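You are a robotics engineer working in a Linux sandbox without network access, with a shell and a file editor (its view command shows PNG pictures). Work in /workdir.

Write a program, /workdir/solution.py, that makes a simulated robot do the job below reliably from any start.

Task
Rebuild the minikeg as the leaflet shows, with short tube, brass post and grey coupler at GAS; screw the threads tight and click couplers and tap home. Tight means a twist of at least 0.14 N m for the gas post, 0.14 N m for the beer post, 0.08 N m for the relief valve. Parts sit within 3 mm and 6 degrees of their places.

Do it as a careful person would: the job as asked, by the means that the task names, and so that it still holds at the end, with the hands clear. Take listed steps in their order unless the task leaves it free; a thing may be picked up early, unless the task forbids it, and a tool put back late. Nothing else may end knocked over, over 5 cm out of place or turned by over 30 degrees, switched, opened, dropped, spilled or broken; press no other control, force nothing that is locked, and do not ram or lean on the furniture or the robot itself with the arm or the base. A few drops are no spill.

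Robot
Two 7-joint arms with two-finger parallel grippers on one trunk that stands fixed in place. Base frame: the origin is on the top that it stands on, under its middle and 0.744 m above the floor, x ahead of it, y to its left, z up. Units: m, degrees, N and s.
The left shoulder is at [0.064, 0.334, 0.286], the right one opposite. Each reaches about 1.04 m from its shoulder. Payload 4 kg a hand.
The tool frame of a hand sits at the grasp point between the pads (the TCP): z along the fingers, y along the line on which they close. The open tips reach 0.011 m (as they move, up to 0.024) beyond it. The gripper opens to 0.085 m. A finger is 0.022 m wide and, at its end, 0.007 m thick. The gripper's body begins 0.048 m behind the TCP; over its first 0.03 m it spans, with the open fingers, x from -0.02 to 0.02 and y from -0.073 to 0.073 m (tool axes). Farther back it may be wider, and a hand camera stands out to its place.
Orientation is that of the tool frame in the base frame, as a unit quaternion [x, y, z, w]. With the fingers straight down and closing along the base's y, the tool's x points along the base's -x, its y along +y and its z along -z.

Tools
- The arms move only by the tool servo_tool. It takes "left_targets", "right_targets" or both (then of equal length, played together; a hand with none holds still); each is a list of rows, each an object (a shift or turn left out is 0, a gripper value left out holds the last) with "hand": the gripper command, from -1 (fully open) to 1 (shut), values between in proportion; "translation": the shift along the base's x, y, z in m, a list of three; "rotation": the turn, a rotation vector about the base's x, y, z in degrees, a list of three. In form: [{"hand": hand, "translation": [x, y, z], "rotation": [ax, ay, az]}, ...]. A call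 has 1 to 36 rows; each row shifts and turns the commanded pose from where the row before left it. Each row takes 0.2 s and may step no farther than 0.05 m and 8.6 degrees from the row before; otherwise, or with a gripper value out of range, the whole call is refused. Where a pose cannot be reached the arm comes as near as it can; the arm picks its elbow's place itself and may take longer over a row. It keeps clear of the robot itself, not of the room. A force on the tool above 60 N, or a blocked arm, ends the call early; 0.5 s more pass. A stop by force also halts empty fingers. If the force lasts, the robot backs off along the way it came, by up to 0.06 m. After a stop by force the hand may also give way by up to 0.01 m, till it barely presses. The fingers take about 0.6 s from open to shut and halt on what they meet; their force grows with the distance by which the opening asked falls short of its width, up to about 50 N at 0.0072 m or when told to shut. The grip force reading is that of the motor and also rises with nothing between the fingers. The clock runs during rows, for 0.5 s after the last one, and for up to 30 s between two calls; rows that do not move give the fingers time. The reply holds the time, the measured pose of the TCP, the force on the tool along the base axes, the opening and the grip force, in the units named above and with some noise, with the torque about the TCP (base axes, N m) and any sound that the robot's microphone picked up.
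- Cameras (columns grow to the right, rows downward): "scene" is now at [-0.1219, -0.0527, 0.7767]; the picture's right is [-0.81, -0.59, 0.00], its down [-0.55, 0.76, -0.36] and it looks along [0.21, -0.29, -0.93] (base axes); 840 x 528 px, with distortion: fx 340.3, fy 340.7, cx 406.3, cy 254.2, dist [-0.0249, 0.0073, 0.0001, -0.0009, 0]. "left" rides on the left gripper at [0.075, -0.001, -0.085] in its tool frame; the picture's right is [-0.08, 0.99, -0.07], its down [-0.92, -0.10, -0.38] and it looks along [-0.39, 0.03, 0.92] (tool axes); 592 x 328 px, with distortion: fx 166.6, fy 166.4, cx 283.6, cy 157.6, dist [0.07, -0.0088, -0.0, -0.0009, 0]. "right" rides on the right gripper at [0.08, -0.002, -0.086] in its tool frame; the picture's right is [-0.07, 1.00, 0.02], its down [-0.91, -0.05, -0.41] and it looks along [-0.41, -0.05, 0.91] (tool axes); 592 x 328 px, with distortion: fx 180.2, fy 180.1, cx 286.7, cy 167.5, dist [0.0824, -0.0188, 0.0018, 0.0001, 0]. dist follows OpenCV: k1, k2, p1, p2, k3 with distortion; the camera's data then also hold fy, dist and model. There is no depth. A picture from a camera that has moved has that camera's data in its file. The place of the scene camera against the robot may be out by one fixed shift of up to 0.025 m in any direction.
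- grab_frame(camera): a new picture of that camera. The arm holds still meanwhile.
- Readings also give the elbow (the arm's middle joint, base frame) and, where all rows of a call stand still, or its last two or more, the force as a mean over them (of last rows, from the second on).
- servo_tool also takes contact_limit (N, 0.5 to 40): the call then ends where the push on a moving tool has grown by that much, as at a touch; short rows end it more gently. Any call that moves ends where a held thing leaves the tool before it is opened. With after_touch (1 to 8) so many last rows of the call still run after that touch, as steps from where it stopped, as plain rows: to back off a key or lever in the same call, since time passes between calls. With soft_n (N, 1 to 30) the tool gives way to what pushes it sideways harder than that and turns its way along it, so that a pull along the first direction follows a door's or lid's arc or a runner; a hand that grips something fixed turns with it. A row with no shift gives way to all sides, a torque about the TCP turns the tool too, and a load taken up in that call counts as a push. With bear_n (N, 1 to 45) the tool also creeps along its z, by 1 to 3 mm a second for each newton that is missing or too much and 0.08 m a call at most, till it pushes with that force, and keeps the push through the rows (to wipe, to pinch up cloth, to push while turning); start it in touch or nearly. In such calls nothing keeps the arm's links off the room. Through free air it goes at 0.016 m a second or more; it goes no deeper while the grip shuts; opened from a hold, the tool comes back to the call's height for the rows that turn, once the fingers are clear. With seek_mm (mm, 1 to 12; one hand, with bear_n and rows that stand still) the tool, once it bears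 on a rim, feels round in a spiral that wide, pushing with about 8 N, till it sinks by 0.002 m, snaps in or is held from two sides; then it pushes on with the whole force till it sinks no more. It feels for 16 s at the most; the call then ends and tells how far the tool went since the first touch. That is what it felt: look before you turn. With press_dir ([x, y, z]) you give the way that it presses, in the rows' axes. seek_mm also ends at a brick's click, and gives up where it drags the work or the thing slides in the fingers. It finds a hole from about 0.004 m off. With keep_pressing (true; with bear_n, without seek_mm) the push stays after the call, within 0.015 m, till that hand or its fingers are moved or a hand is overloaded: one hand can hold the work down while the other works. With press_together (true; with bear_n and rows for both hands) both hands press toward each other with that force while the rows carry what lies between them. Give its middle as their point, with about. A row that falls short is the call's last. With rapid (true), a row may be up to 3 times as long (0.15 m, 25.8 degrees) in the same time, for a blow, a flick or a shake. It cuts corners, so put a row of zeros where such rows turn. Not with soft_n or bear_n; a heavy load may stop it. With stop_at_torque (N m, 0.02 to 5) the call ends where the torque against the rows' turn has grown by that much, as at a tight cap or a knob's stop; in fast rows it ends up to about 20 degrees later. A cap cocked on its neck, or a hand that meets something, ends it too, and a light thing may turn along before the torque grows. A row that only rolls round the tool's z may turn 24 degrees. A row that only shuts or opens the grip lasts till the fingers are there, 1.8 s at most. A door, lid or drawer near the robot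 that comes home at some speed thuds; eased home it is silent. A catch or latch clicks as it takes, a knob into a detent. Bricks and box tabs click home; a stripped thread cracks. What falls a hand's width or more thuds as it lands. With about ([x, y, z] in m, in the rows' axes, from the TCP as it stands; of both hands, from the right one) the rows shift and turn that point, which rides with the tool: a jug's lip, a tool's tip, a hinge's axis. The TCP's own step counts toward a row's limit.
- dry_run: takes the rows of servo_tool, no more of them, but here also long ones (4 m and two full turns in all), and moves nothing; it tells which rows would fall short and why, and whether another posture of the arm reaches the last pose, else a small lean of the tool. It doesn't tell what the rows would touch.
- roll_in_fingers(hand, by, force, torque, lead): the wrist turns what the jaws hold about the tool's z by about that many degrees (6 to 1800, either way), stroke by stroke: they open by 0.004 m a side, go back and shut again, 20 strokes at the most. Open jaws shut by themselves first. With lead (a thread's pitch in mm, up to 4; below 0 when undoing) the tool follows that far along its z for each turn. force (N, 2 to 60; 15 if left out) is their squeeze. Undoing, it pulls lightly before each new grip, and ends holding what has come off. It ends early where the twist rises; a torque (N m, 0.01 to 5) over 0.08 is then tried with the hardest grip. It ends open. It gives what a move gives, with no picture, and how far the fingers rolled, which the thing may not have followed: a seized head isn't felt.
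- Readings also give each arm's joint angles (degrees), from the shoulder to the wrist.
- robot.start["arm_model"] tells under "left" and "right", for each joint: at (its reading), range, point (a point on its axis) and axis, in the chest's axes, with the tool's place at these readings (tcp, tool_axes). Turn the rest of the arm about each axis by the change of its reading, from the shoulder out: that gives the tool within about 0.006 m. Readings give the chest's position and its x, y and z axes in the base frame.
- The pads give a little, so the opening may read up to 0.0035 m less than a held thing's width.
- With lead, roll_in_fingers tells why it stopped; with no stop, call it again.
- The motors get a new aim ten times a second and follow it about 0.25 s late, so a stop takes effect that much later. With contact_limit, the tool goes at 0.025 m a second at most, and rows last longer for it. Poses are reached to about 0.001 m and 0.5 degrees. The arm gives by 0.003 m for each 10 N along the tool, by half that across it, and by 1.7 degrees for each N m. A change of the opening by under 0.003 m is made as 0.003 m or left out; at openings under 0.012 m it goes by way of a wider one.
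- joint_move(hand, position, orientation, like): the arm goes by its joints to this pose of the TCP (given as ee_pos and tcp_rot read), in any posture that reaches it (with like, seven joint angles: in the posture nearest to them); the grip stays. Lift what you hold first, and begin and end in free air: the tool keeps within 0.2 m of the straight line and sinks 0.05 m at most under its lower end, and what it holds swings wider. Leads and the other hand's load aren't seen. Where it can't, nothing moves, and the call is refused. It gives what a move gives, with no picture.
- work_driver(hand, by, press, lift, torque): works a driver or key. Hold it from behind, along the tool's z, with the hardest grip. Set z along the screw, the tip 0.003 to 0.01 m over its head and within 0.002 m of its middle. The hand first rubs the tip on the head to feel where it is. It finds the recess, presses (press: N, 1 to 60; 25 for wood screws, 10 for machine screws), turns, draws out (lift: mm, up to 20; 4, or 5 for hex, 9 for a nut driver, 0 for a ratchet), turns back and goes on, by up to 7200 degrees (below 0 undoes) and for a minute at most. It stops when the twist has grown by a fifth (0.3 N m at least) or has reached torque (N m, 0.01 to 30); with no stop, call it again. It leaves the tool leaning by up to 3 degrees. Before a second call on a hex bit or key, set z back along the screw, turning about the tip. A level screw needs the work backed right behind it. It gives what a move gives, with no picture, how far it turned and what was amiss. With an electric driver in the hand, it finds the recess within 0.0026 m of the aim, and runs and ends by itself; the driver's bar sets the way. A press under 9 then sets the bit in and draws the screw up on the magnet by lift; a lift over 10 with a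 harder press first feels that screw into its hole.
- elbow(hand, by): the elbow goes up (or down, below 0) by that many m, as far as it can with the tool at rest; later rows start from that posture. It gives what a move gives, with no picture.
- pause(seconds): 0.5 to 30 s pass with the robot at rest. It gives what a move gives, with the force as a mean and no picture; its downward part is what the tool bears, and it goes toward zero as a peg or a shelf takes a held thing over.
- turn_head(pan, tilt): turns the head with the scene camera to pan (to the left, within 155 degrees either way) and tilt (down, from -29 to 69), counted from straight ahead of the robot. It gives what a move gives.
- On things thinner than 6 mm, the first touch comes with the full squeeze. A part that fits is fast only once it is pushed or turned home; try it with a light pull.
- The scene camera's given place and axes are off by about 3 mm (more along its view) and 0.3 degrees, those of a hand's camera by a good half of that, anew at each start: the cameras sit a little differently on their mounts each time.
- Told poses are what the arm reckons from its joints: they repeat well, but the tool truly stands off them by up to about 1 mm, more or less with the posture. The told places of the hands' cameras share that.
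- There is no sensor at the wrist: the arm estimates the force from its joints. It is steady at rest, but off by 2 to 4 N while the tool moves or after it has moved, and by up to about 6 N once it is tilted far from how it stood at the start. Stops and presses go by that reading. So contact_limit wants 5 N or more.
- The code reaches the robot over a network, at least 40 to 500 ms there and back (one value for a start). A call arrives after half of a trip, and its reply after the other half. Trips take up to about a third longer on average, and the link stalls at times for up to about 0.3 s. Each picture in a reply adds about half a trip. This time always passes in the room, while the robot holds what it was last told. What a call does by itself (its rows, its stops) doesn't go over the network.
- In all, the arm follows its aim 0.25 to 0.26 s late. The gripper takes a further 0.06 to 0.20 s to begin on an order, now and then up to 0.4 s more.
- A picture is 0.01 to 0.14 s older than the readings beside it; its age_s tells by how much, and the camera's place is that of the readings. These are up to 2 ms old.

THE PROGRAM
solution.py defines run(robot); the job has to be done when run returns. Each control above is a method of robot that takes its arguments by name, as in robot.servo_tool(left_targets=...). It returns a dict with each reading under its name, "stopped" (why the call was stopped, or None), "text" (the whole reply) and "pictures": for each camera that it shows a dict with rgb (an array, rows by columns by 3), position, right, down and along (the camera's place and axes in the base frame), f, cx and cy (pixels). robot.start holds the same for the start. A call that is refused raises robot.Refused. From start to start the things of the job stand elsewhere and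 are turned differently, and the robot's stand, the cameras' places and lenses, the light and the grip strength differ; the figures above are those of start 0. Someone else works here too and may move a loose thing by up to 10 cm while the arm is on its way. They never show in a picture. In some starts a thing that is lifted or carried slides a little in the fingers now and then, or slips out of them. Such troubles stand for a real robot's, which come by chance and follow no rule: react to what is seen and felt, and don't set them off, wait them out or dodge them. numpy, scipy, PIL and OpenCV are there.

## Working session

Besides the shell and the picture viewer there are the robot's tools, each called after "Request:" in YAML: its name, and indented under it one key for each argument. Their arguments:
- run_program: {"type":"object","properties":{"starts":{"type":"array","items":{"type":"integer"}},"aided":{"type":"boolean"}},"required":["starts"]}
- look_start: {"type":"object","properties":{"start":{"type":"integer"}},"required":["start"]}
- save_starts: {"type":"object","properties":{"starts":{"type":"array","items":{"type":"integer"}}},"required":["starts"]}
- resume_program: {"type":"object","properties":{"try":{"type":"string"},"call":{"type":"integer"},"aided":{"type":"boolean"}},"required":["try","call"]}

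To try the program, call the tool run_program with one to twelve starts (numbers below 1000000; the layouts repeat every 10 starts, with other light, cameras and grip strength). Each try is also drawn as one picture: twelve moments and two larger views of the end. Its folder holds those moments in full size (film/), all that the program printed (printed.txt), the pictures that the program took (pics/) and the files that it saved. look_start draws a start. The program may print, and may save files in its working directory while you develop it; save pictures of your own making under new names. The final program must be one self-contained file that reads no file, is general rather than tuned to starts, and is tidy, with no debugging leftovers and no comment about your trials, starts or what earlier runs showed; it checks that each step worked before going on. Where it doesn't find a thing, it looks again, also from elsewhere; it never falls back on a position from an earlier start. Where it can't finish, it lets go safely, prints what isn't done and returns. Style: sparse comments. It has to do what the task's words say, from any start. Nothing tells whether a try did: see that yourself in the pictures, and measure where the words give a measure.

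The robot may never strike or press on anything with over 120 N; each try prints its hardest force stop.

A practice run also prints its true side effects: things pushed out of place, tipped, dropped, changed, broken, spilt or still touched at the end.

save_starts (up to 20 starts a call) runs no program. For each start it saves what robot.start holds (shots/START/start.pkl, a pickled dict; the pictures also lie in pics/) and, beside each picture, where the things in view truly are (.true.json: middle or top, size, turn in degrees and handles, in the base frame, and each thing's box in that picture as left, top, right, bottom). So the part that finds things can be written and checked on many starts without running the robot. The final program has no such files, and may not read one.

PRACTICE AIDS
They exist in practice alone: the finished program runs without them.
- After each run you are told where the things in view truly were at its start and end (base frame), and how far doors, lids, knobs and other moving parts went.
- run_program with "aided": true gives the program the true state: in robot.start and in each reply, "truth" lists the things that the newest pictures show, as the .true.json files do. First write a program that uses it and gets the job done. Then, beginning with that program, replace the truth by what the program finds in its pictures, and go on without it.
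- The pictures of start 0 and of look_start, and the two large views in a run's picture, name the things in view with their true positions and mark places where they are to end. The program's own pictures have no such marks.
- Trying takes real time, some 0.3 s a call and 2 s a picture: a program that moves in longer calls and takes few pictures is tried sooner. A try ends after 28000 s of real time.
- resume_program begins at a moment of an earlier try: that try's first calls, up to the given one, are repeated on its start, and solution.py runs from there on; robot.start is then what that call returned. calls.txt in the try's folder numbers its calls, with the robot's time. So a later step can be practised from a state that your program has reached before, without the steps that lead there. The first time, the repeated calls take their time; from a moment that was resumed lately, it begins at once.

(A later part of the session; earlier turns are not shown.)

```bash
cd /workdir && cut -c1-330 runs/009_start26/printed.txt | head -90; sed -n 32,200p runs/009_start26/calls.txt | tr '\n' ';' | cut -c1-3000
```

```text
found relief valve [ 365.3 -503.2    5.1] [-0.88  0.48  0.  ] 0.65
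  choose 1.0s 89
pick relief valve right slant 90 q [-21.  37.   0. 124.  26.  23.  57.]
  hover shift [-0.1  0.  -0. ] 0.7
[42] down: pos [ 366.7 -500.9   22.5] F [0.7 1.4 0.5] Tq [-0.28  0.01  0.09] w 43.5 grip 0.0 stop None
[46] settled: pos [ 367.6 -500.6   22. ] F [1.8 1.8 0.8] Tq [-0.27  0.2  -0.02] w 43.5 grip 0.1 stop None
   goal [ 366.7 -500.6   21.9]
[48] shut: pos [ 367.5 -500.7   22. ] F [ 1.5 -0.3  1.5] Tq [0.04 0.11 0.  ] w 28.9 grip 41.0 stop None
[48] shut: clock: 85.1 | left_ee_pos: [0.2299, 0.6201, 0.3601] | left_tcp_rot: [-0.002, 1.0, 0.0, 0.001] | left_ft_force: [0.0, -1.3, -0.2] | left_mean force: [0.02, -1.21, -0.18] | left_ft_torque: [0.34, -0.03, -0.04] | left_gripper_width: 0.0851 | left_finger_force: 0.1 | left_joint angles: [-53.4, 3.0, 7.0, 93.6, -0.5, 83.3, 
[49] lift: pos [ 366.2 -501.2   92.8] F [ 2.2  2.3 -2. ] Tq [-0.34  0.22  0.03] w 28.9 grip 40.3 stop None
  in hand [ 0.1  0.1 -0.1] (np.float64(0.5534291238478374), np.float64(87.24302140662776))
  in hand [-0.5 -0.3 -0. ] (np.float64(0.5950750080797682), np.float64(87.57186002345199))
stand [ 396.4 -717.4   22.2] q [-43.  46.   0.  96.  16.  36.  92.]
[61] above: pos [ 396.1 -717.5   25.3] F [ 1.3  2.3 -0.7] Tq [-0.34  0.14  0.02] w 28.9 grip 40.4 stop None
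[62] step: pos [ 396.4 -717.6   24.1] F [0.8 2.  0.5] Tq [-0.24  0.07  0.09] w 28.9 grip 40.7 stop None
[63] step: pos [ 396.6 -717.7   22.9] F [0.9 1.7 0.2] Tq [-0.13  0.08  0.12] w 28.9 grip 40.7 stop None
[64] step: pos [ 396.6 -717.9   22.2] F [1.2 0.8 0. ] Tq [-0.03  0.13  0.05] w 28.9 grip 40.6 stop None
[65] step: pos [ 396.6 -718.    22.2] F [0.8 1.  2.3] Tq [-0.02  0.11  0.06] w 28.9 grip 40.9 stop None
[66] open: pos [ 396.7 -717.8   20.8] F [1.2 2.2 1.3] Tq [-0.27  0.11  0.04] w 43.5 grip 0.0 stop None
found relief valve [ 397.  -718.6    5.2] [-0.88  0.47  0.  ] 0.64
  choose 0.7s 96
pick relief valve right slant 60 q [ -37.   46.   30.  124. -113.   37.  -45.]
  hover shift [ 0.3  0.3 -0. ] 0.72
[80] down: pos [ 384.8 -711.2   23.8] F [0.5 1.3 0.7] Tq [ 0.01  0.02 -0.06] w 34.4 grip 0.1 stop None
[84] settled: pos [ 385.  -711.4   23.2] F [ 1.2  1.2 -0.1] Tq [-0.06  0.09 -0.16] w 34.4 grip 0.1 stop None
   goal [ 384.7 -712.1   23.3]
[86] shut: pos [ 385.1 -711.4   23.3] F [ 1.2  1.3 -0.1] Tq [-0.06  0.09 -0.17] w 19.6 grip 40.4 stop None
[86] shut: clock: 131.8 | left_ee_pos: [0.2299, 0.6201, 0.3601] | left_tcp_rot: [-0.002, 1.0, 0.0, 0.001] | left_ft_force: [-0.1, -1.3, -0.2] | left_mean force: [0.06, -1.32, -0.14] | left_ft_torque: [0.35, -0.04, -0.06] | left_gripper_width: 0.0851 | left_finger_force: 0.2 | left_joint angles: [-53.3, 3.0, 7.1, 93.6, -0.5, 83.3
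[87] lift: pos [ 383.6 -712.7   93. ] F [ 1.4  1.5 -0.7] Tq [-0.19  0.07 -0.13] w 19.6 grip 40.5 stop None
  in hand [-0.7 -0.2  0.6] (np.float64(0.797241989969692), np.float64(59.76332203120496))
  in hand [-0.4  0.2  0. ] (np.float64(0.7702735495883679), np.float64(64.21644585025923))
stand [ 213.1 -770.    23.8] q [ -46.   72.    0.   66.   39.   91. -151.]
[97] above: pos [ 212.6 -769.5   27.1] F [ 3.7  1.6 -0.1] Tq [-0.08  0.12  0.33] w 19.6 grip 40.0 stop None
[98] step: pos [ 212.8 -769.4   25.7] F [1.9 1.2 1.9] Tq [ 0.   -0.3   0.27] w 19.6 grip 41.5 stop None
[99] step: pos [ 212.6 -769.5   24.6] F [ 2.1  0.9 -0.6] Tq [0.07 0.07 0.24] w 19.6 grip 40.6 stop None
[100] step: pos [ 212.7 -769.5   23.2] F [2.2 2.1 0.9] Tq [-0.05 -0.07  0.4 ] w 19.6 grip 40.7 stop None
[101] step: pos [ 212.8 -769.6   22.8] F [3.8 2.1 3.4] Tq [-0.13 -0.04  0.4 ] w 19.6 grip 41.3 stop None
[102] open: pos [ 212.7 -769.6   22.9] F [3.7 2.2 1.8] Tq [-0.1  -0.07  0.39] w 34.4 grip 0.1 stop None
found relief valve [ 195.4 -769.1    9.7] [0. 0. 1.] 0.79
  choose 0.5s None
pick relief valve right slant 0 q [-73.  42.   0. 103.  -0.  35. -47.]
  hover shift [-0.3 -0.5 -0.1] 0.88
[115] down: pos [ 195.2 -768.3   31.3] F [1.7 0.8 0. ] Tq [-0.04  0.24  0.12] w 34.4 grip 0.0 stop None
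[119] settled: pos [ 195.4 -768.4   31.6] F [1.1 0.5 1.8] Tq [-0.05  0.11 -0.02] w 34.4 grip 0.1 stop None
   goal [ 195.4 -769.1   31.5]
[121] shut: pos [ 195.5 -768.7   31.9] F [2.4 1.2 0.8] Tq [-0.22  0.32  0.03] w 19.9 grip 40.8 stop None
[121] shut: clock: 177.0 | left_ee_pos: [0.2299, 0.6201, 0.3601] | left_tcp_rot: [-0.002, 1.0, 0.0, 0.001] | left_ft_force: [-0.2, -1.2, -0.1] | left_mean force: [-0.13, -1.21, -0.07] | left_ft_torque: [0.19, -0.04, -0.08] | left_gripper_width: 0.0851 | left_finger_force: 0.0 | left_joint angles: [-53.3, 3.0, 7.1, 93.6, -0.5, 83
[122] lift: pos [ 194.9 -769.2  101.6] F [2.  0.7 0. ] Tq [-0.06  0.17  0.03] w 19.9 grip 40.8 stop None
  in hand [0.6 0.7 0.6] (np.float64(0.7506623587622901), np.float64(68.47025931205563))
  in hand [0.5 0.7 0.5] (np.float64(0.6344360014795355), np.float64(70.22085083131644))
over lid [ 268.6 -262.1  184.6] q [  18.   -1.    0.  135.   -0.   45. -130.]
   foot in keg [  0.2 -32.2 156.4]
--- state valve_over at call 135 clock 191.6
   stop: servo_tool stopped in row 8 (right hand): the force on the tool changed by as much as was asked; the commanded pose now lies on the row's line, as far along as the tool go
[136] touch: pos [ 268.7 -261.9  182. ] F [1.5 1.2 1.1] Tq [-0.16  0.27  0.07] w 19.9 grip 40.8 stop stopped in row 8 (right hand): the force on the tool changed by as much as was asked; the commanded pose now lies on the row's line, as far along as the tool got
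   foot in keg [  0.4 -32.1 150.4]
[136] text: clock: 194.2 | left_ee_pos: [0.2299, 0.6201, 0.3601] | left_tcp_rot: [-0.002, 1.0, 0.0, 0.001] | left_ft_force: [-0.2, -1.4, 0.0] | left_ft_torque: [0.21, -0.03, -0.08] | left_gripper_width: 0.0851 | left_finger_force: 0.1 | left_joint angles: [-53.3, 3.0, 7.1, 93.6, -0.5, 83.3, -119.7] | left_elbow: [0.069, 0.352, 0
--- state valve_in at call 137 clock 194.2
[138] roll: pos [ 268.8 -261.6  178.3] F [0.9 1.6 0.6] Tq [-0.3   0.1   0.05] w 29.3 grip 0.0 stop None
[138] roll: clock: 264.7 | left_ee_pos: [0.2299, 0.6201, 0.3601] | left_tcp_rot: [-0.002, 1.0, 0.0, 0.001] | left_ft_force: [-0.1, -1.3, -0.2] | left_mean force: [-0.13, -1.28, -0.18] | left_ft_torque: [0.19, -0.01, -0.09] | left_gripper_width: 0.0851 | left_finger_force: 0.0 | left_joint angles: [-53.3, 3.0, 7.1, 93.6, -0.5, 83
['stopped', 'text', 'clock', 'left_ee_pos', 'left_tcp_rot', 'left_ft_force', 'left_mean force', 'left_ft_torque', 'left_gripper_width', 'left_finger_force', 'left_joint angles', 'left_elbow', 'right_ee_pos', 'right_tcp_rot', 'right_ft_force', 'right_mean force', 'right_ft_torque', 'right_gripper_width', 'right_finger_force', 'ri
[  0.  -32.6 146.7]
--- state valve_done at call 142 clock 267.6
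32 65.7 s joint_move;33 67.8 s joint_move;34 69.1 s joint_move;35 69.3 s grab_frame;36 71.7 s joint_move;37 71.9 s grab_frame;38 75.5 s joint_move;39 76.9 s servo_tool;40 77.0 s grab_frame;41 78.2 s servo_tool;42 79.7 s servo_tool;43 80.5 s servo_tool;44 81.4 s servo_tool;45 82.2 s servo_tool;46 83.1 s servo_tool;47 83.2 s grab_frame;48 85.1 s servo_tool;49 86.6 s servo_tool;50 86.7 s grab_frame;51 89.3 s joint_move;52 90.1 s servo_tool;53 91.0 s servo_tool;54 91.9 s servo_tool;55 92.8 s servo_tool;56 92.9 s grab_frame;57 94.1 s servo_tool;58 94.9 s servo_tool;59 95.7 s servo_tool;60 96.6 s servo_tool;61 97.4 s servo_tool;62 98.7 s servo_tool;63 99.9 s servo_tool;64 101.2 s servo_tool;65 102.4 s servo_tool;66 103.5 s servo_tool;67 103.7 s grab_frame;68 105.2 s servo_tool;69 106.7 s joint_move;70 106.9 s grab_frame;71 110.7 s joint_move;72 110.8 s grab_frame;73 115.0 s joint_move;74 118.1 s joint_move;75 121.2 s joint_move;76 123.0 s joint_move;77 124.1 s servo_tool;78 124.2 s grab_frame;79 125.3 s servo_tool;80 127.0 s servo_tool;81 127.8 s servo_tool;82 128.7 s servo_tool;83 129.5 s servo_tool;84 130.4 s servo_tool;85 130.5 s grab_frame;86 131.8 s servo_tool;87 133.3 s servo_tool;88 133.4 s grab_frame;89 137.1 s joint_move;90 140.1 s joint_move;91 143.0 s joint_move;92 143.1 s grab_frame;93 144.3 s servo_tool;94 145.2 s servo_tool;95 146.0 s servo_tool;96 146.8 s servo_tool;97 147.7 s servo_tool;98 148.9 s servo_tool;99 150.2 s servo_tool;100 151.4 s servo_tool;101 152.7 s servo_tool;102 153.7 s servo_tool;103 153.9 s grab_frame;104 155.4 s servo_tool;105 156.7 s joint_move;106 159.0 s joint_move;107 161.3 s joint_move;108 161.4 s grab_frame;109 165.1 s joint_move;110 165.3 s grab_frame;111 168.4 s joint_move;112 169.3 s servo_tool;113 169.4 s grab_frame;114 170.6 s servo_tool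;115 172.0 s servo_tool;116 172.8 s servo_tool;117 173.8 s servo_tool;118 174.7 s servo_tool;119 175.5 s servo_tool;120 175.6 s grab_frame;121 177.0 s servo_tool;122 178.4 s servo_tool;123 178.5 s grab_frame;124 181.7 s joint_move;125 184.6 s joint_move;126 185.5 s servo_tool;127 186.3 s servo_tool;128 187.2 s servo_tool;129 188.0 s servo_tool;130 188.1 s grab_frame;131 189.1 s servo_tool;132 190.0 s servo_tool;133 190.8 s servo_tool;134 191.6 s servo_tool;135 191.8 s grab_frame;136 194.2 s servo_tool;137 194.3 s grab_frame;138 264.7 s roll_in_fingers;139 265.7 s servo_tool;140 266.1 s grab_frame;141 267.6 s servo_tool;142 267.7 s grab_frame;
```

View /workdir/runs/009_start26/film.png

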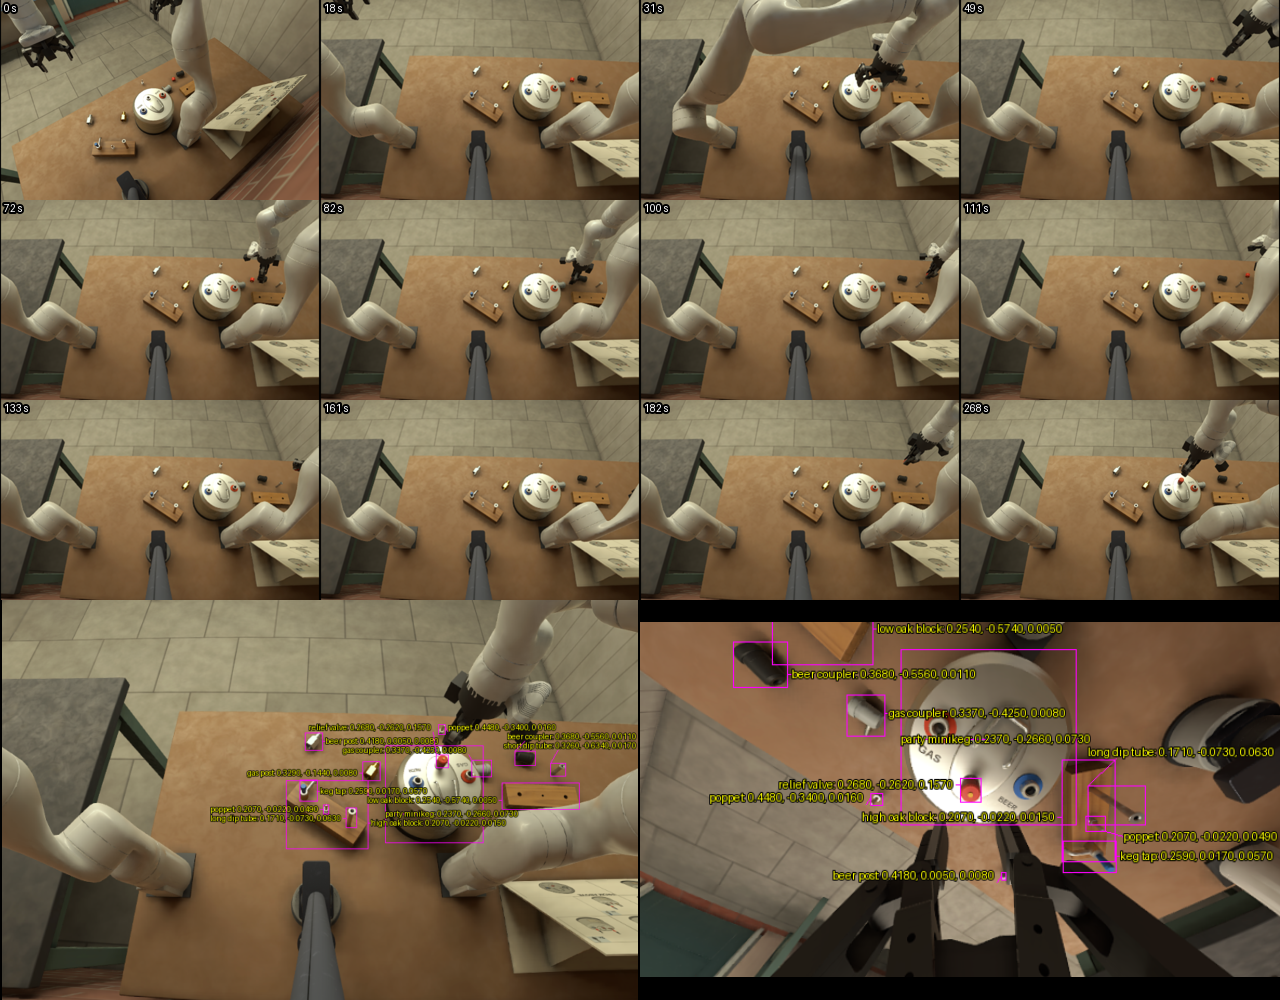

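```bash
cd /workdir; ls -la . src; wc -l src/*.py
```

```text
.:
total 216
drwxr-xr-x  9 agent agent  4096 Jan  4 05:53 .
drwxr-xr-x 22 root  root   4096 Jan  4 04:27 ..
drwxr-xr-x  2 agent agent  4096 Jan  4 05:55 __pycache__
-rw-r--r--  1 agent agent  3513 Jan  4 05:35 camfix.pkl
-rw-r--r--  1 agent agent   619 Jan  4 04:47 crop.py
-rw-r--r--  1 agent agent  3276 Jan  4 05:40 dev.py
-rw-r--r--  1 agent agent 33479 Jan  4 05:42 fits.pkl
-rwxr-xr-x  1 agent agent   124 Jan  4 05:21 mk.sh
-rw-r--r--  1 agent agent   713 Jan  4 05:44 o1.txt
-rw-r--r--  1 agent agent   528 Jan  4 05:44 o2.txt
drwxr-xr-x  2 agent agent  4096 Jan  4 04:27 pics
drwxr-xr-x 18 agent agent  4096 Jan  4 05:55 runs
drwxr-xr-x 22 agent agent  4096 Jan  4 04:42 shots
-rw-r--r--  1 agent agent 65817 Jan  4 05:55 solution.py
drwxr-xr-x  2 agent agent  4096 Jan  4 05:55 src
drwxr-xr-x  3 agent agent  4096 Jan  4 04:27 start0
-rw-r--r--  1 agent agent  3235 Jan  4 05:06 t1.py
-rw-r--r--  1 agent agent  2782 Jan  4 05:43 t10.py
-rw-r--r--  1 agent agent   743 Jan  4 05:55 t11.py
-rw-r--r--  1 agent agent  2714 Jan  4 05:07 t2.py
-rw-r--r--  1 agent agent   652 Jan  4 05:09 t3.py
-rw-r--r--  1 agent agent   849 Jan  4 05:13 t4.py
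-rw-r--r--  1 agent agent   899 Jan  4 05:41 t5.py
-rw-r--r--  1 agent agent  2103 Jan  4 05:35 t6.py
-rw-r--r--  1 agent agent  1031 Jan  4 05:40 t7.py
-rw-r--r--  1 agent agent   635 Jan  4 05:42 t8.py
-rw-r--r--  1 agent agent  1391 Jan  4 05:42 t9.py
drwxr-xr-x  2 agent agent  4096 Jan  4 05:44 v

src:
total 116
drwxr-xr-x 2 agent agent  4096 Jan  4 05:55 .
drwxr-xr-x 9 agent agent  4096 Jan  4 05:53 ..
-rw-r--r-- 1 agent agent  5630 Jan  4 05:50 10_geometry.py
-rw-r--r-- 1 agent agent  3338 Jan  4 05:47 20_parts.py
-rw-r--r-- 1 agent agent 10674 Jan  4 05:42 30_vision.py
-rw-r--r-- 1 agent agent 18577 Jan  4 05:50 40_motion.py
-rw-r--r-- 1 agent agent  7047 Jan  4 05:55 50_scene.py
-rw-r--r-- 1 agent agent  1628 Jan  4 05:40 55_match.py
-rw-r--r-- 1 agent agent  8356 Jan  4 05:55 70_handling.py
-rw-r--r-- 1 agent agent  3471 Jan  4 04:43 base0.py
-rw-r--r-- 1 agent agent   652 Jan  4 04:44 e1.py
-rw-r--r-- 1 agent agent  1607 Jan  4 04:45 e2.py
-rw-r--r-- 1 agent agent  1525 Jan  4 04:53 e3.py
-rw-r--r-- 1 agent agent  1983 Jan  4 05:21 e4.py
-rw-r--r-- 1 agent agent  2786 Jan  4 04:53 kin0.py
-rw-r--r-- 1 agent agent  1864 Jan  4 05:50 rec.py
-rw-r--r-- 1 agent agent  8159 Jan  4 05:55 x0.py
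-rw-r--r-- 1 agent agent   544 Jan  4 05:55 x1.py
  141 src/10_geometry.py
   71 src/20_parts.py
  207 src/30_vision.py
  377 src/40_motion.py
  162 src/50_scene.py
   32 src/55_match.py
  155 src/70_handling.py
   67 src/base0.py
   12 src/e1.py
   26 src/e2.py
   27 src/e3.py
   39 src/e4.py
   51 src/kin0.py
   30 src/rec.py
  104 src/x0.py
    8 src/x1.py
 1509 total
```

```bash
cd /workdir; cat src/10_geometry.py src/20_parts.py
```

```text
"""Rebuilds the minikeg: relief valve, dip tubes, poppets, posts, couplers and tap."""
from dataclasses import dataclass, field
from functools import cached_property

import cv2
import numpy as np
from scipy.spatial.transform import Rotation

MM = 0.001
UP = np.array([0.0, 0.0, 1.0])


class Trouble(Exception):
    """A step did not work out."""


# ---------------------------------------------------------------- geometry

def unit(v):
    v = np.asarray(v, float)
    return v / np.linalg.norm(v, axis=-1, keepdims=True)


def pose(at=(0, 0, 0), turn=(0, 0, 0)):
    """4x4 transform from a position and a rotation vector in radians."""
    T = np.eye(4)
    T[:3, :3] = cv2.Rodrigues(np.asarray(turn, float))[0]
    T[:3, 3] = at
    return T


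def spin(axis, degrees):
    return pose(turn=np.radians(degrees) * np.eye(3)['xyz'.index(axis)])


def raised(T, height):
    return pose(height * UP) @ T


def apply(T, points):
    return np.asarray(points, float) @ T[:3, :3].T + T[:3, 3]


def inverse(T):
    return np.linalg.inv(T)


def turn_between(A, B):
    """Rotation vector that takes the orientation of A to that of B."""
    return Rotation.from_matrix(B[:3, :3] @ A[:3, :3].T).as_rotvec()


def degrees_between(a, b):
    return np.degrees(np.arccos(np.clip(np.dot(unit(a), unit(b)), -1, 1)))


def angle_about(axis, a, b):
    """Radians from a to b round an axis that is square to both."""
    return np.arctan2((np.cross(a, b) * axis).sum(-1), (a * b).sum(-1))


def heading(v):
    return np.degrees(np.arctan2(v[1], v[0]))


def flat_distance(a, b):
    return np.linalg.norm(np.asarray(a)[..., :2] - np.asarray(b)[..., :2], axis=-1)


class Solid:
    """Convex body turned from a profile of (height, radius) pairs in mm."""

    def __init__(self, profile, paint='steel', sides=28, place=np.eye(4), stretch=(1, 1), weight=1.0):
        height, radius = np.array(profile, float).T * MM
        angle = (np.arange(sides) + 0.5) * 2 * np.pi / sides
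        radius = radius / np.cos(np.pi / sides) ** (1 if sides < 8 else 0.5)
        ring = np.stack([np.outer(radius, np.cos(angle)) * stretch[0], np.outer(radius, np.sin(angle)) * stretch[1],
                         np.repeat(height[:, None], sides, 1)], -1)
        ring = apply(place, ring)
        after = np.roll(ring, -1, 1)
        normals = unit(np.cross(after[:-1] - ring[:-1], ring[1:] - ring[:-1])).reshape(-1, 3)
        self.normals = np.vstack([normals, -place[:3, 2], place[:3, 2]])
        anchors = np.vstack([ring[:-1].reshape(-1, 3), ring[0, 0], ring[-1, 0]])
        self.offsets = (self.normals * anchors).sum(1)
        face = np.arange(len(normals)).reshape(-1, sides)
        below = np.vstack([np.full(sides, len(normals)), face])
        above = np.vstack([face, np.full(sides, len(normals) + 1)])
        self.starts = np.vstack([ring.reshape(-1, 3), ring[:-1].reshape(-1, 3)])
        self.ends = np.vstack([after.reshape(-1, 3), ring[1:].reshape(-1, 3)])
        self.left = np.concatenate([below.ravel(), np.roll(face, 1, 1).ravel()])
        self.right = np.concatenate([above.ravel(), face.ravel()])
        self.sharp = (self.normals[self.left] * self.normals[self.right]).sum(1) < 0.75
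        self.corners = ring.reshape(-1, 3)
        self.middle = self.corners.mean(0)
        self.paint, self.weight = paint, weight

    def crossing(self, eye, points):
        """Where the lines from the eye (0) through the points (1) enter the solid; inf if they miss it."""
        rate = (points - eye) @ self.normals.T
        with np.errstate(divide='ignore', invalid='ignore'):
            t = (self.offsets - self.normals @ eye) / rate
        enter = np.where(rate < 0, t, -np.inf).max(1)
        leave = np.where(rate > 0, t, np.inf).min(1)
        return np.where((enter < leave) & (leave > 0), enter, np.inf)


def box(low, high, **more):
    low, high = np.array(low, float), np.array(high, float)
    centre = pose((low + high) / 2 * [MM, MM, 0])
    place = more.pop('place', np.eye(4)) @ centre
    return Solid([(low[2], 1), (high[2], 1)], sides=4, stretch=(high - low)[:2] / 2, place=place, **more)


def hole(height, radius, **more):
    return Solid([(height - 0.05, radius), (height + 0.05, radius)], 'hole', **more)


def outline(solids, eye, spacing):
    """Visible edges of a body: points, directions, weights, and whether each borders on the background."""
    found = []
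    for index, s in enumerate(solids):
        facing = s.normals @ eye > s.offsets
        rim = facing[s.left] != facing[s.right]
        shown = np.flatnonzero(rim | (facing[s.left] & s.sharp))
        span = s.ends[shown] - s.starts[shown]
        seen = np.linalg.norm(np.cross(span, unit(s.starts[shown] - eye)), axis=1)
        count = np.ceil(seen / spacing + 1e-9).astype(int)
        edge = np.repeat(np.arange(len(shown)), count)
        along = (np.arange(len(edge)) - (np.cumsum(count) - count)[edge] + 0.5) / count[edge]
        found.append(np.column_stack([s.starts[shown][edge] + along[:, None] * span[edge], unit(span)[edge],
                                      (seen / count)[edge] * s.weight, rim[shown][edge], np.full(len(edge), index)]))
    found = np.vstack(found)
    found = found[found[:, 6] > 0.02 * spacing]
    points, owner = found[:, :3], found[:, 8]
    nearest = np.full(len(points), np.inf)
    for index, s in enumerate(solids):
        others = owner != index
        nearest[others] = np.minimum(nearest[others], s.crossing(eye, points[others]))
    keep = nearest > 1 - 1e-5
    outer = (found[:, 7] > 0) & np.isinf(nearest)
    return points[keep], found[keep, 3:6], found[keep, 6], outer[keep]


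# ---------------------------------------------------------------- the kit (sizes in mm, origin at a part's foot)

def post(paint):
    return [Solid([(0, 13), (26, 13)], paint, sides=6), Solid([(26, 12.7), (29, 12.6), (29.6, 11.2)], paint, weight=0.5),
            Solid([(29.6, 7.6), (46.7, 7.6), (48, 6.3)], paint), hole(0, 9.8), hole(48, 4.1)]


def coupler(paint):
    return [Solid([(0, 14.4), (38.6, 14.4), (42, 11.9)], paint), Solid([(3, 16.5), (10.2, 16.5)], paint), hole(0, 10.2)]


def tube(length):
    return [Solid([(length - 1.3, 8), (length, 8)]), Solid([(0, 4.3), (length - 1.3, 4.3)]), hole(length, 3.5)]


def pipe(start, end, radius, **more):
    """A steel pipe between two points (x, z)."""
    out, up = np.subtract(end, start)
    place = pose([start[0] * MM, 0, start[1] * MM]) @ spin('y', np.degrees(np.arctan2(out, up)))
    return Solid([(0, radius), (np.hypot(out, up), radius)], place=place, **more)


SHAPES = {
    'relief valve': [Solid([(8.8, 10), (26, 10), (27, 9)], 'red'), Solid([(0, 4.3), (8.8, 4.3)], 'brass', weight=1.5),
                     Solid([(27, 2.2), (29, 2.2)], 'brass', weight=0.5)],
    'short tube': tube(44),
    'long tube': tube(127),
    'poppet': [Solid([(7.5, 5.9), (20, 6.1)]), Solid([(20, 2.9), (39.5, 2.9), (41, 1.8)]), Solid([(0, 2.8), (7.5, 2.8)], weight=0.5)],
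    'gas post': post('brass'),
    'beer post': post('steel'),
    'gas coupler': coupler('grey') + [pipe((14.3, 30), (35.5, 30), 3.6, weight=1.5)],
    'beer coupler': coupler('black') + [hole(42, 5.5)],
    'tap': [Solid([(15, 9.9), (38.7, 9.9), (41, 7.5)]), Solid([(41, 4), (69.4, 7), (73, 5.5)], 'blue'),
            Solid([(0, 5), (15, 5)], weight=0.3), pipe((9.8, 30.3), (39.7, 30.3), 3.5), pipe((39.7, 30.3), (46, 21), 3.5, weight=0.5)],
}

LENGTH = {kind: max(s.corners[:, 2].max() for s in solids if s.paint != 'hole') for kind, solids in SHAPES.items()}

# How a part can rest: its tilt, its roll about its own axis, and the turn after which it looks the same.
RESTS = {
    'relief valve': [(90, 0, 360), (0, 0, 0), (180, 0, 0)],
    'short tube': [(0, 0, 0), (84.6, 0, 360), (180, 0, 0)],
    'long tube': [(88.2, 0, 360), (0, 0, 0)],
    'poppet': [(0, 0, 0), (90, 0, 360)],
    'gas post': [(90, 0, 360), (0, 0, 60), (180, 0, 60)],
    'beer post': [(90, 0, 360), (0, 0, 60), (180, 0, 60)],
    'gas coupler': [(93.5, 73, 360), (93.5, -73, 360), (0, 0, 360), (180, 0, 360)],
    'beer coupler': [(93.9, 0, 360), (0, 0, 0), (180, 0, 0)],
    'tap': [(90, 82, 360), (90, -82, 360), (0, 0, 360)],
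}


def resting(kind, tilt, roll):
    """Pose of a part that rests on z = 0 with its middle over the origin."""
    T = spin('y', tilt) @ spin('z', roll) @ pose([0, 0, -LENGTH[kind] / 2])
    return raised(T, -min(apply(T, s.corners)[:, 2].min() for s in SHAPES[kind] if s.paint != 'hole'))


KEG_RADIUS, KEG_TOP = 96 * MM, 142 * MM
PORTS = {'GAS': np.array([-58, 0, 153.4]) * MM, 'BEER': np.array([58, 0, 153.4]) * MM, 'lid': np.array([0, -32, 153]) * MM}


def port_shape(name, paint):
    place = pose(PORTS[name] * [1, 1, 0])
    return [Solid([(141.4, 16), (142.2, 16)], paint, place=place),
            Solid([(142.2, 9.15), (152.3, 9.15), (153.4, 8)], place=place, weight=0.3), hole(152, 5.3, place=place)]


PORT_SHAPES = {'GAS': port_shape('GAS', 'red'), 'BEER': port_shape('BEER', 'blue')}
```

```bash
cd /workdir; cat src/30_vision.py
```

```text
# ---------------------------------------------------------------- pictures

BINS = 12


def sample(image, uv):
    shape = uv.shape[:-1]
    flat = np.zeros((-(-int(np.prod(shape)) // 4096) * 4096 or 4096, 2), np.float32)
    flat[:np.prod(shape)] = uv.reshape(-1, 2)
    values = cv2.remap(image, flat.reshape(-1, 4096, 2), None, cv2.INTER_LINEAR)
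    return values.reshape(len(flat), -1)[:np.prod(shape)].reshape(shape + image.shape[2:])


def blur(image, sigma):
    return cv2.GaussianBlur(image, (0, 0), sigma)


class View:
    """A picture with its camera, its colour edges and the solids known to hide parts of it."""

    def __init__(self, picture, tool=None):
        u, _, vt = np.linalg.svd(np.column_stack([picture['right'], picture['down'], picture['along']]))
        self.T = pose(picture['position'])
        self.T[:3, :3] = u @ vt
        self.tool = tool
        self.focal = np.array([picture['f'], picture.get('fy', picture['f'])], float)
        self.centre = np.array([picture['cx'], picture['cy']], float)
        self.dist = np.array(picture.get('dist', np.zeros(5)), float)
        self.rgb = np.asarray(picture['rgb'], np.float32)[..., :3]
        self.size = np.array(self.rgb.shape[1::-1])
        self.usable = np.zeros(self.rgb.shape[:2], np.float32)
        self.usable[3:-3, 3:-3] = 1
        self.widest = np.linalg.norm(self.undistort(np.array([[0, 0], [1, 0], [0, 1], [1, 1]]) * self.size), axis=1).max()
        self.tensor = self.edge_tensor()

    @property
    def eye(self):
        return self.T[:3, 3]

    def edge_tensor(self):
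        """Per pixel, the xx, xy and yy energy of sharp colour edges in units of the picture's grain."""
        mix = np.array([[1, 1, 1], [1, -1, 0], [1, 1, -2]], np.float32) / np.sqrt([[3], [2], [6]], dtype=np.float32)
        image = self.rgb @ mix.T
        level = np.sqrt(blur(image[..., 0], 5) + 25)[..., None]

        def slopes(sigma):
            smooth = blur(image, sigma)
            return [cv2.Sobel(smooth, cv2.CV_32F, *d, ksize=1) / level for d in ((1, 0), (0, 1))]
        (gx, gy), (wx, wy) = slopes(0.9), slopes(3.0)
        grain = np.median(np.hypot(gx - wx, gy - wy).reshape(-1, 3), axis=0)
        grain = np.hypot(grain, np.array([0.11, 0.04, 0.04], np.float32))
        gx, gy, wx, wy = gx / grain, gy / grain, wx / grain, wy / grain
        tensor = np.stack([(gx * gx).sum(2), (gx * gy).sum(2), (gy * gy).sum(2)], -1)
        broad = np.sqrt((wx * wx + wy * wy).sum(2) / (tensor[..., 0] + tensor[..., 2] + 1e-6))
        return tensor * (np.clip(1.1 - broad, 0, 0.7) ** 2 / 0.49)[..., None]

    def undistort(self, uv):
        K = np.array([[self.focal[0], 0, self.centre[0]], [0, self.focal[1], self.centre[1]], [0, 0, 1]])
        uv = np.asarray(uv, float).reshape(-1, 1, 2)
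        return cv2.undistortPointsIter(uv, K, self.dist, None, None, (3, 40, 1e-6)).reshape(-1, 2)

    def rays(self, uv):
        flat = self.undistort(uv)
        return unit(np.column_stack([flat, np.ones(len(flat))]) @ self.T[:3, :3].T)

    def at_height(self, uv, z):
        rays = self.rays(uv)
        return self.eye + rays * (z - self.eye[2]) / np.minimum(rays[:, 2:], -1e-3)

    def project(self, points):
        local = (np.asarray(points, float) - self.eye) @ self.T[:3, :3]
        depth = np.maximum(local[..., 2], np.hypot(local[..., 0], local[..., 1]) / (1.15 * self.widest) + 1e-9)
        x, y = local[..., 0] / depth, local[..., 1] / depth
        k1, k2, p1, p2, k3 = self.dist
        r2 = x * x + y * y
        gain = 1 + r2 * (k1 + r2 * (k2 + r2 * k3))
        bent = np.stack([x * gain + 2 * p1 * x * y + p2 * (r2 + 2 * x * x),
                         y * gain + 2 * p2 * x * y + p1 * (r2 + 2 * y * y)], -1)
        return np.where((depth > local[..., 2])[..., None], -1e3, bent * self.focal + self.centre)

    def hidden(self, obstacles, frame=np.eye(4)):
        """Mask of the pixels that show one of the obstacles, which are given in a frame."""
        columns, rows = -(-self.size // 4)
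        uv = np.stack(np.meshgrid(np.arange(columns), np.arange(rows)), -1) * 4 + 1.5
        eye, far = apply(inverse(frame), self.eye), apply(inverse(frame), self.eye + 3 * self.rays(uv))
        mask = np.any([o.hides(eye, far) for o in obstacles], axis=0).reshape(rows, columns).astype(np.float32)
        return cv2.resize(mask, None, fx=4, fy=4)[:self.size[1], :self.size[0]] > 0.2

    def scale(self, point):
        """Pixels a metre at this point."""
        return self.focal[0] / max((point - self.eye) @ self.T[:3, 2], 0.02)

    def edges_of(self, solids, T, step=2.0):
        """A body's outline in this picture: points on the body, pixels, normals, weights, outer or not."""
        scale = self.scale(apply(T, solids[0].middle))
        points, directions, weights, outer = outline(solids, apply(inverse(T), self.eye), step / scale)
        uv = self.project(apply(T, points))
        along = self.project(apply(T, points + 1e-5 * directions)) - uv
        normals = unit(along[:, ::-1] * [1, -1] + 1e-12)
        return points, uv, normals, weights * scale * np.where(outer, 1, 0.6), outer

    def strength(self, uv, normals):
        """Strength of the edges at these pixels that run across the normals."""
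        xx, xy, yy = np.moveaxis(sample(self.tensor, uv), -1, 0)
        nx, ny = normals[..., 0], normals[..., 1]
        return np.sqrt(np.maximum((xx - yy) * (nx * nx - ny * ny) + 4 * xy * nx * ny, 0))

    @cached_property
    def evidence(self):
        """For each of BINS directions of the normal, how much each pixel speaks for an edge (below zero: against)."""
        grid = np.stack(np.meshgrid(*map(np.arange, self.size)), -1).astype(np.float32)
        xx, xy, yy = np.moveaxis(self.tensor, -1, 0)
        maps = []
        for angle in np.arange(BINS) * np.pi / BINS:
            energy = np.maximum((xx - yy) * np.cos(2 * angle) + 2 * xy * np.sin(2 * angle), 0).astype(np.float32)
            normal = np.float32([np.cos(angle), np.sin(angle)])
            beside = np.maximum(*(cv2.remap(energy, grid + s * normal, None, cv2.INTER_LINEAR) for s in (-1, 1)))
            ridge = (energy >= beside) * energy / (energy + 12)
            maps.append(np.minimum(3.2 * blur(ridge, 1.2), 1) - 1.2 * blur(ridge, 5) - 0.2)
        return np.array(maps)

    def votes(self, uv, normals):
        """The evidence for edges at these pixels."""
        u, v = np.moveaxis(np.clip(np.round(uv), 0, self.size - 1).astype(int), -1, 0)
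        direction = np.round(np.arctan2(normals[..., 1], normals[..., 0]) * BINS / np.pi).astype(int) % BINS
        return self.evidence[direction, v, u] * self.usable[v, u]

    def nearest_edges(self, uv, normals, reach):
        """Offset along each normal to the likeliest edge, and how sure that edge is (0 to 1)."""
        offsets = np.arange(-np.ceil(reach) - 0.5, np.ceil(reach) + 0.6, 0.5)
        profile = self.strength(uv[:, None] + offsets[:, None] * normals[:, None], normals[:, None])
        before, peak, after = profile[:, :-2], profile[:, 1:-1], profile[:, 2:]
        where = offsets[1:-1] + 0.25 * (after - before) / np.maximum(2 * peak - before - after, 1e-6)
        sure = np.where((peak > before) & (peak >= after), peak ** 2 / (peak ** 2 + 12), 0)
        best = (sure * np.exp(-(np.clip(where, -99, 99) / reach) ** 2)).argmax(1)[:, None]
        sure = np.take_along_axis(sure, best, 1)[:, 0]
        return np.where(sure > 0, np.take_along_axis(where, best, 1)[:, 0], 0), sure


def refine(sights, spread, reaches=(4, 3, 2, 1.5, 1.2)):
    """Fits x to the edges, held near zero by its spread. A sight is a view, a body's solids and its pose as a function of x."""
    spread = np.asarray(spread, float)
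    x = np.zeros(len(spread))
    for reach in reaches:
        rows, misses, trust = [], [], []
        for view, solids, place in sights:
            points, uv, normals, weights, _ = view.edges_of(solids, place(x))
            offset, sure = view.nearest_edges(uv, normals, reach)
            moved = view.project([apply(place(x + dx), points) for dx in np.diag(spread * 1e-3)]) - uv
            rows.append(1e3 * (moved * normals).sum(-1).T)
            misses.append(offset)
            trust.append(sure * weights * (sample(view.usable, uv) > 0.9))
        J, miss, trust = np.vstack(rows), np.concatenate(misses), np.concatenate(trust)
        step = np.zeros(len(x))
        for width in (reach, reach / 2, reach / 3):
            w = 0.5 * trust / (1 + ((miss - J @ step) / width) ** 2)
            step = np.linalg.solve(J.T * w @ J + np.eye(len(x)), J.T * w @ miss - x / spread)
        x = x + step * spread
    return x


def support(views, solids, T):
    """Share of a body's visible outline that lies on edges, and the visible length in pixels."""
    gained = total = 0.0
    for view in views:
        _, uv, normals, weights, _ = view.edges_of(solids, T)
        offset, sure = view.nearest_edges(uv, normals, 1.5)
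        weights = weights * (sample(view.usable, uv) > 0.9)
        gained += weights @ (sure * np.exp(-(offset / 1.2) ** 2))
        total += weights.sum()
    return gained / (total + 1e-9), total


def best_shift(views, solids, T, shifts):
    """The best of some small shifts of a body, with its vote."""
    total = np.zeros(len(shifts))
    for view in views:
        middle = apply(T, solids[0].middle)
        _, uv, normals, weights, _ = view.edges_of(solids, T, 3.0)
        moved = view.project(middle + shifts) - view.project(middle)
        total += view.votes(uv + moved[:, None], normals) @ weights
    return total.max(), pose(shifts[total.argmax()]) @ T


def disc(radius, step):
    """Level shifts that fill a circle."""
    line = np.arange(-(radius // step), radius // step + 1) * step
    shifts = np.stack(np.meshgrid(line, line, [0.0]), -1).reshape(-1, 3)
    return shifts[np.linalg.norm(shifts, axis=1) <= radius]


def colour(views, solids, T, paint):
    """Median colour of what the views show of a body's solids of that paint."""
    seen = [np.zeros((0, 3))]
    for view in views:
        eye = apply(inverse(T), view.eye)
        for solid in solids:
            if solid.paint == paint:
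                points = solid.middle + (solid.corners - solid.middle) * np.array([0.25, 0.5, 0.75])[:, None, None]
                points = points.reshape(-1, 3)
                first = np.argmin([s.crossing(eye, points) for s in solids], axis=0) == solids.index(solid)
                uv = view.project(apply(T, points[first]))
                seen.append(sample(view.rgb, uv)[sample(view.usable, uv) > 0.9])
    seen = np.vstack(seen)
    return np.median(seen, axis=0) if len(seen) else np.full(3, 128.0)
```

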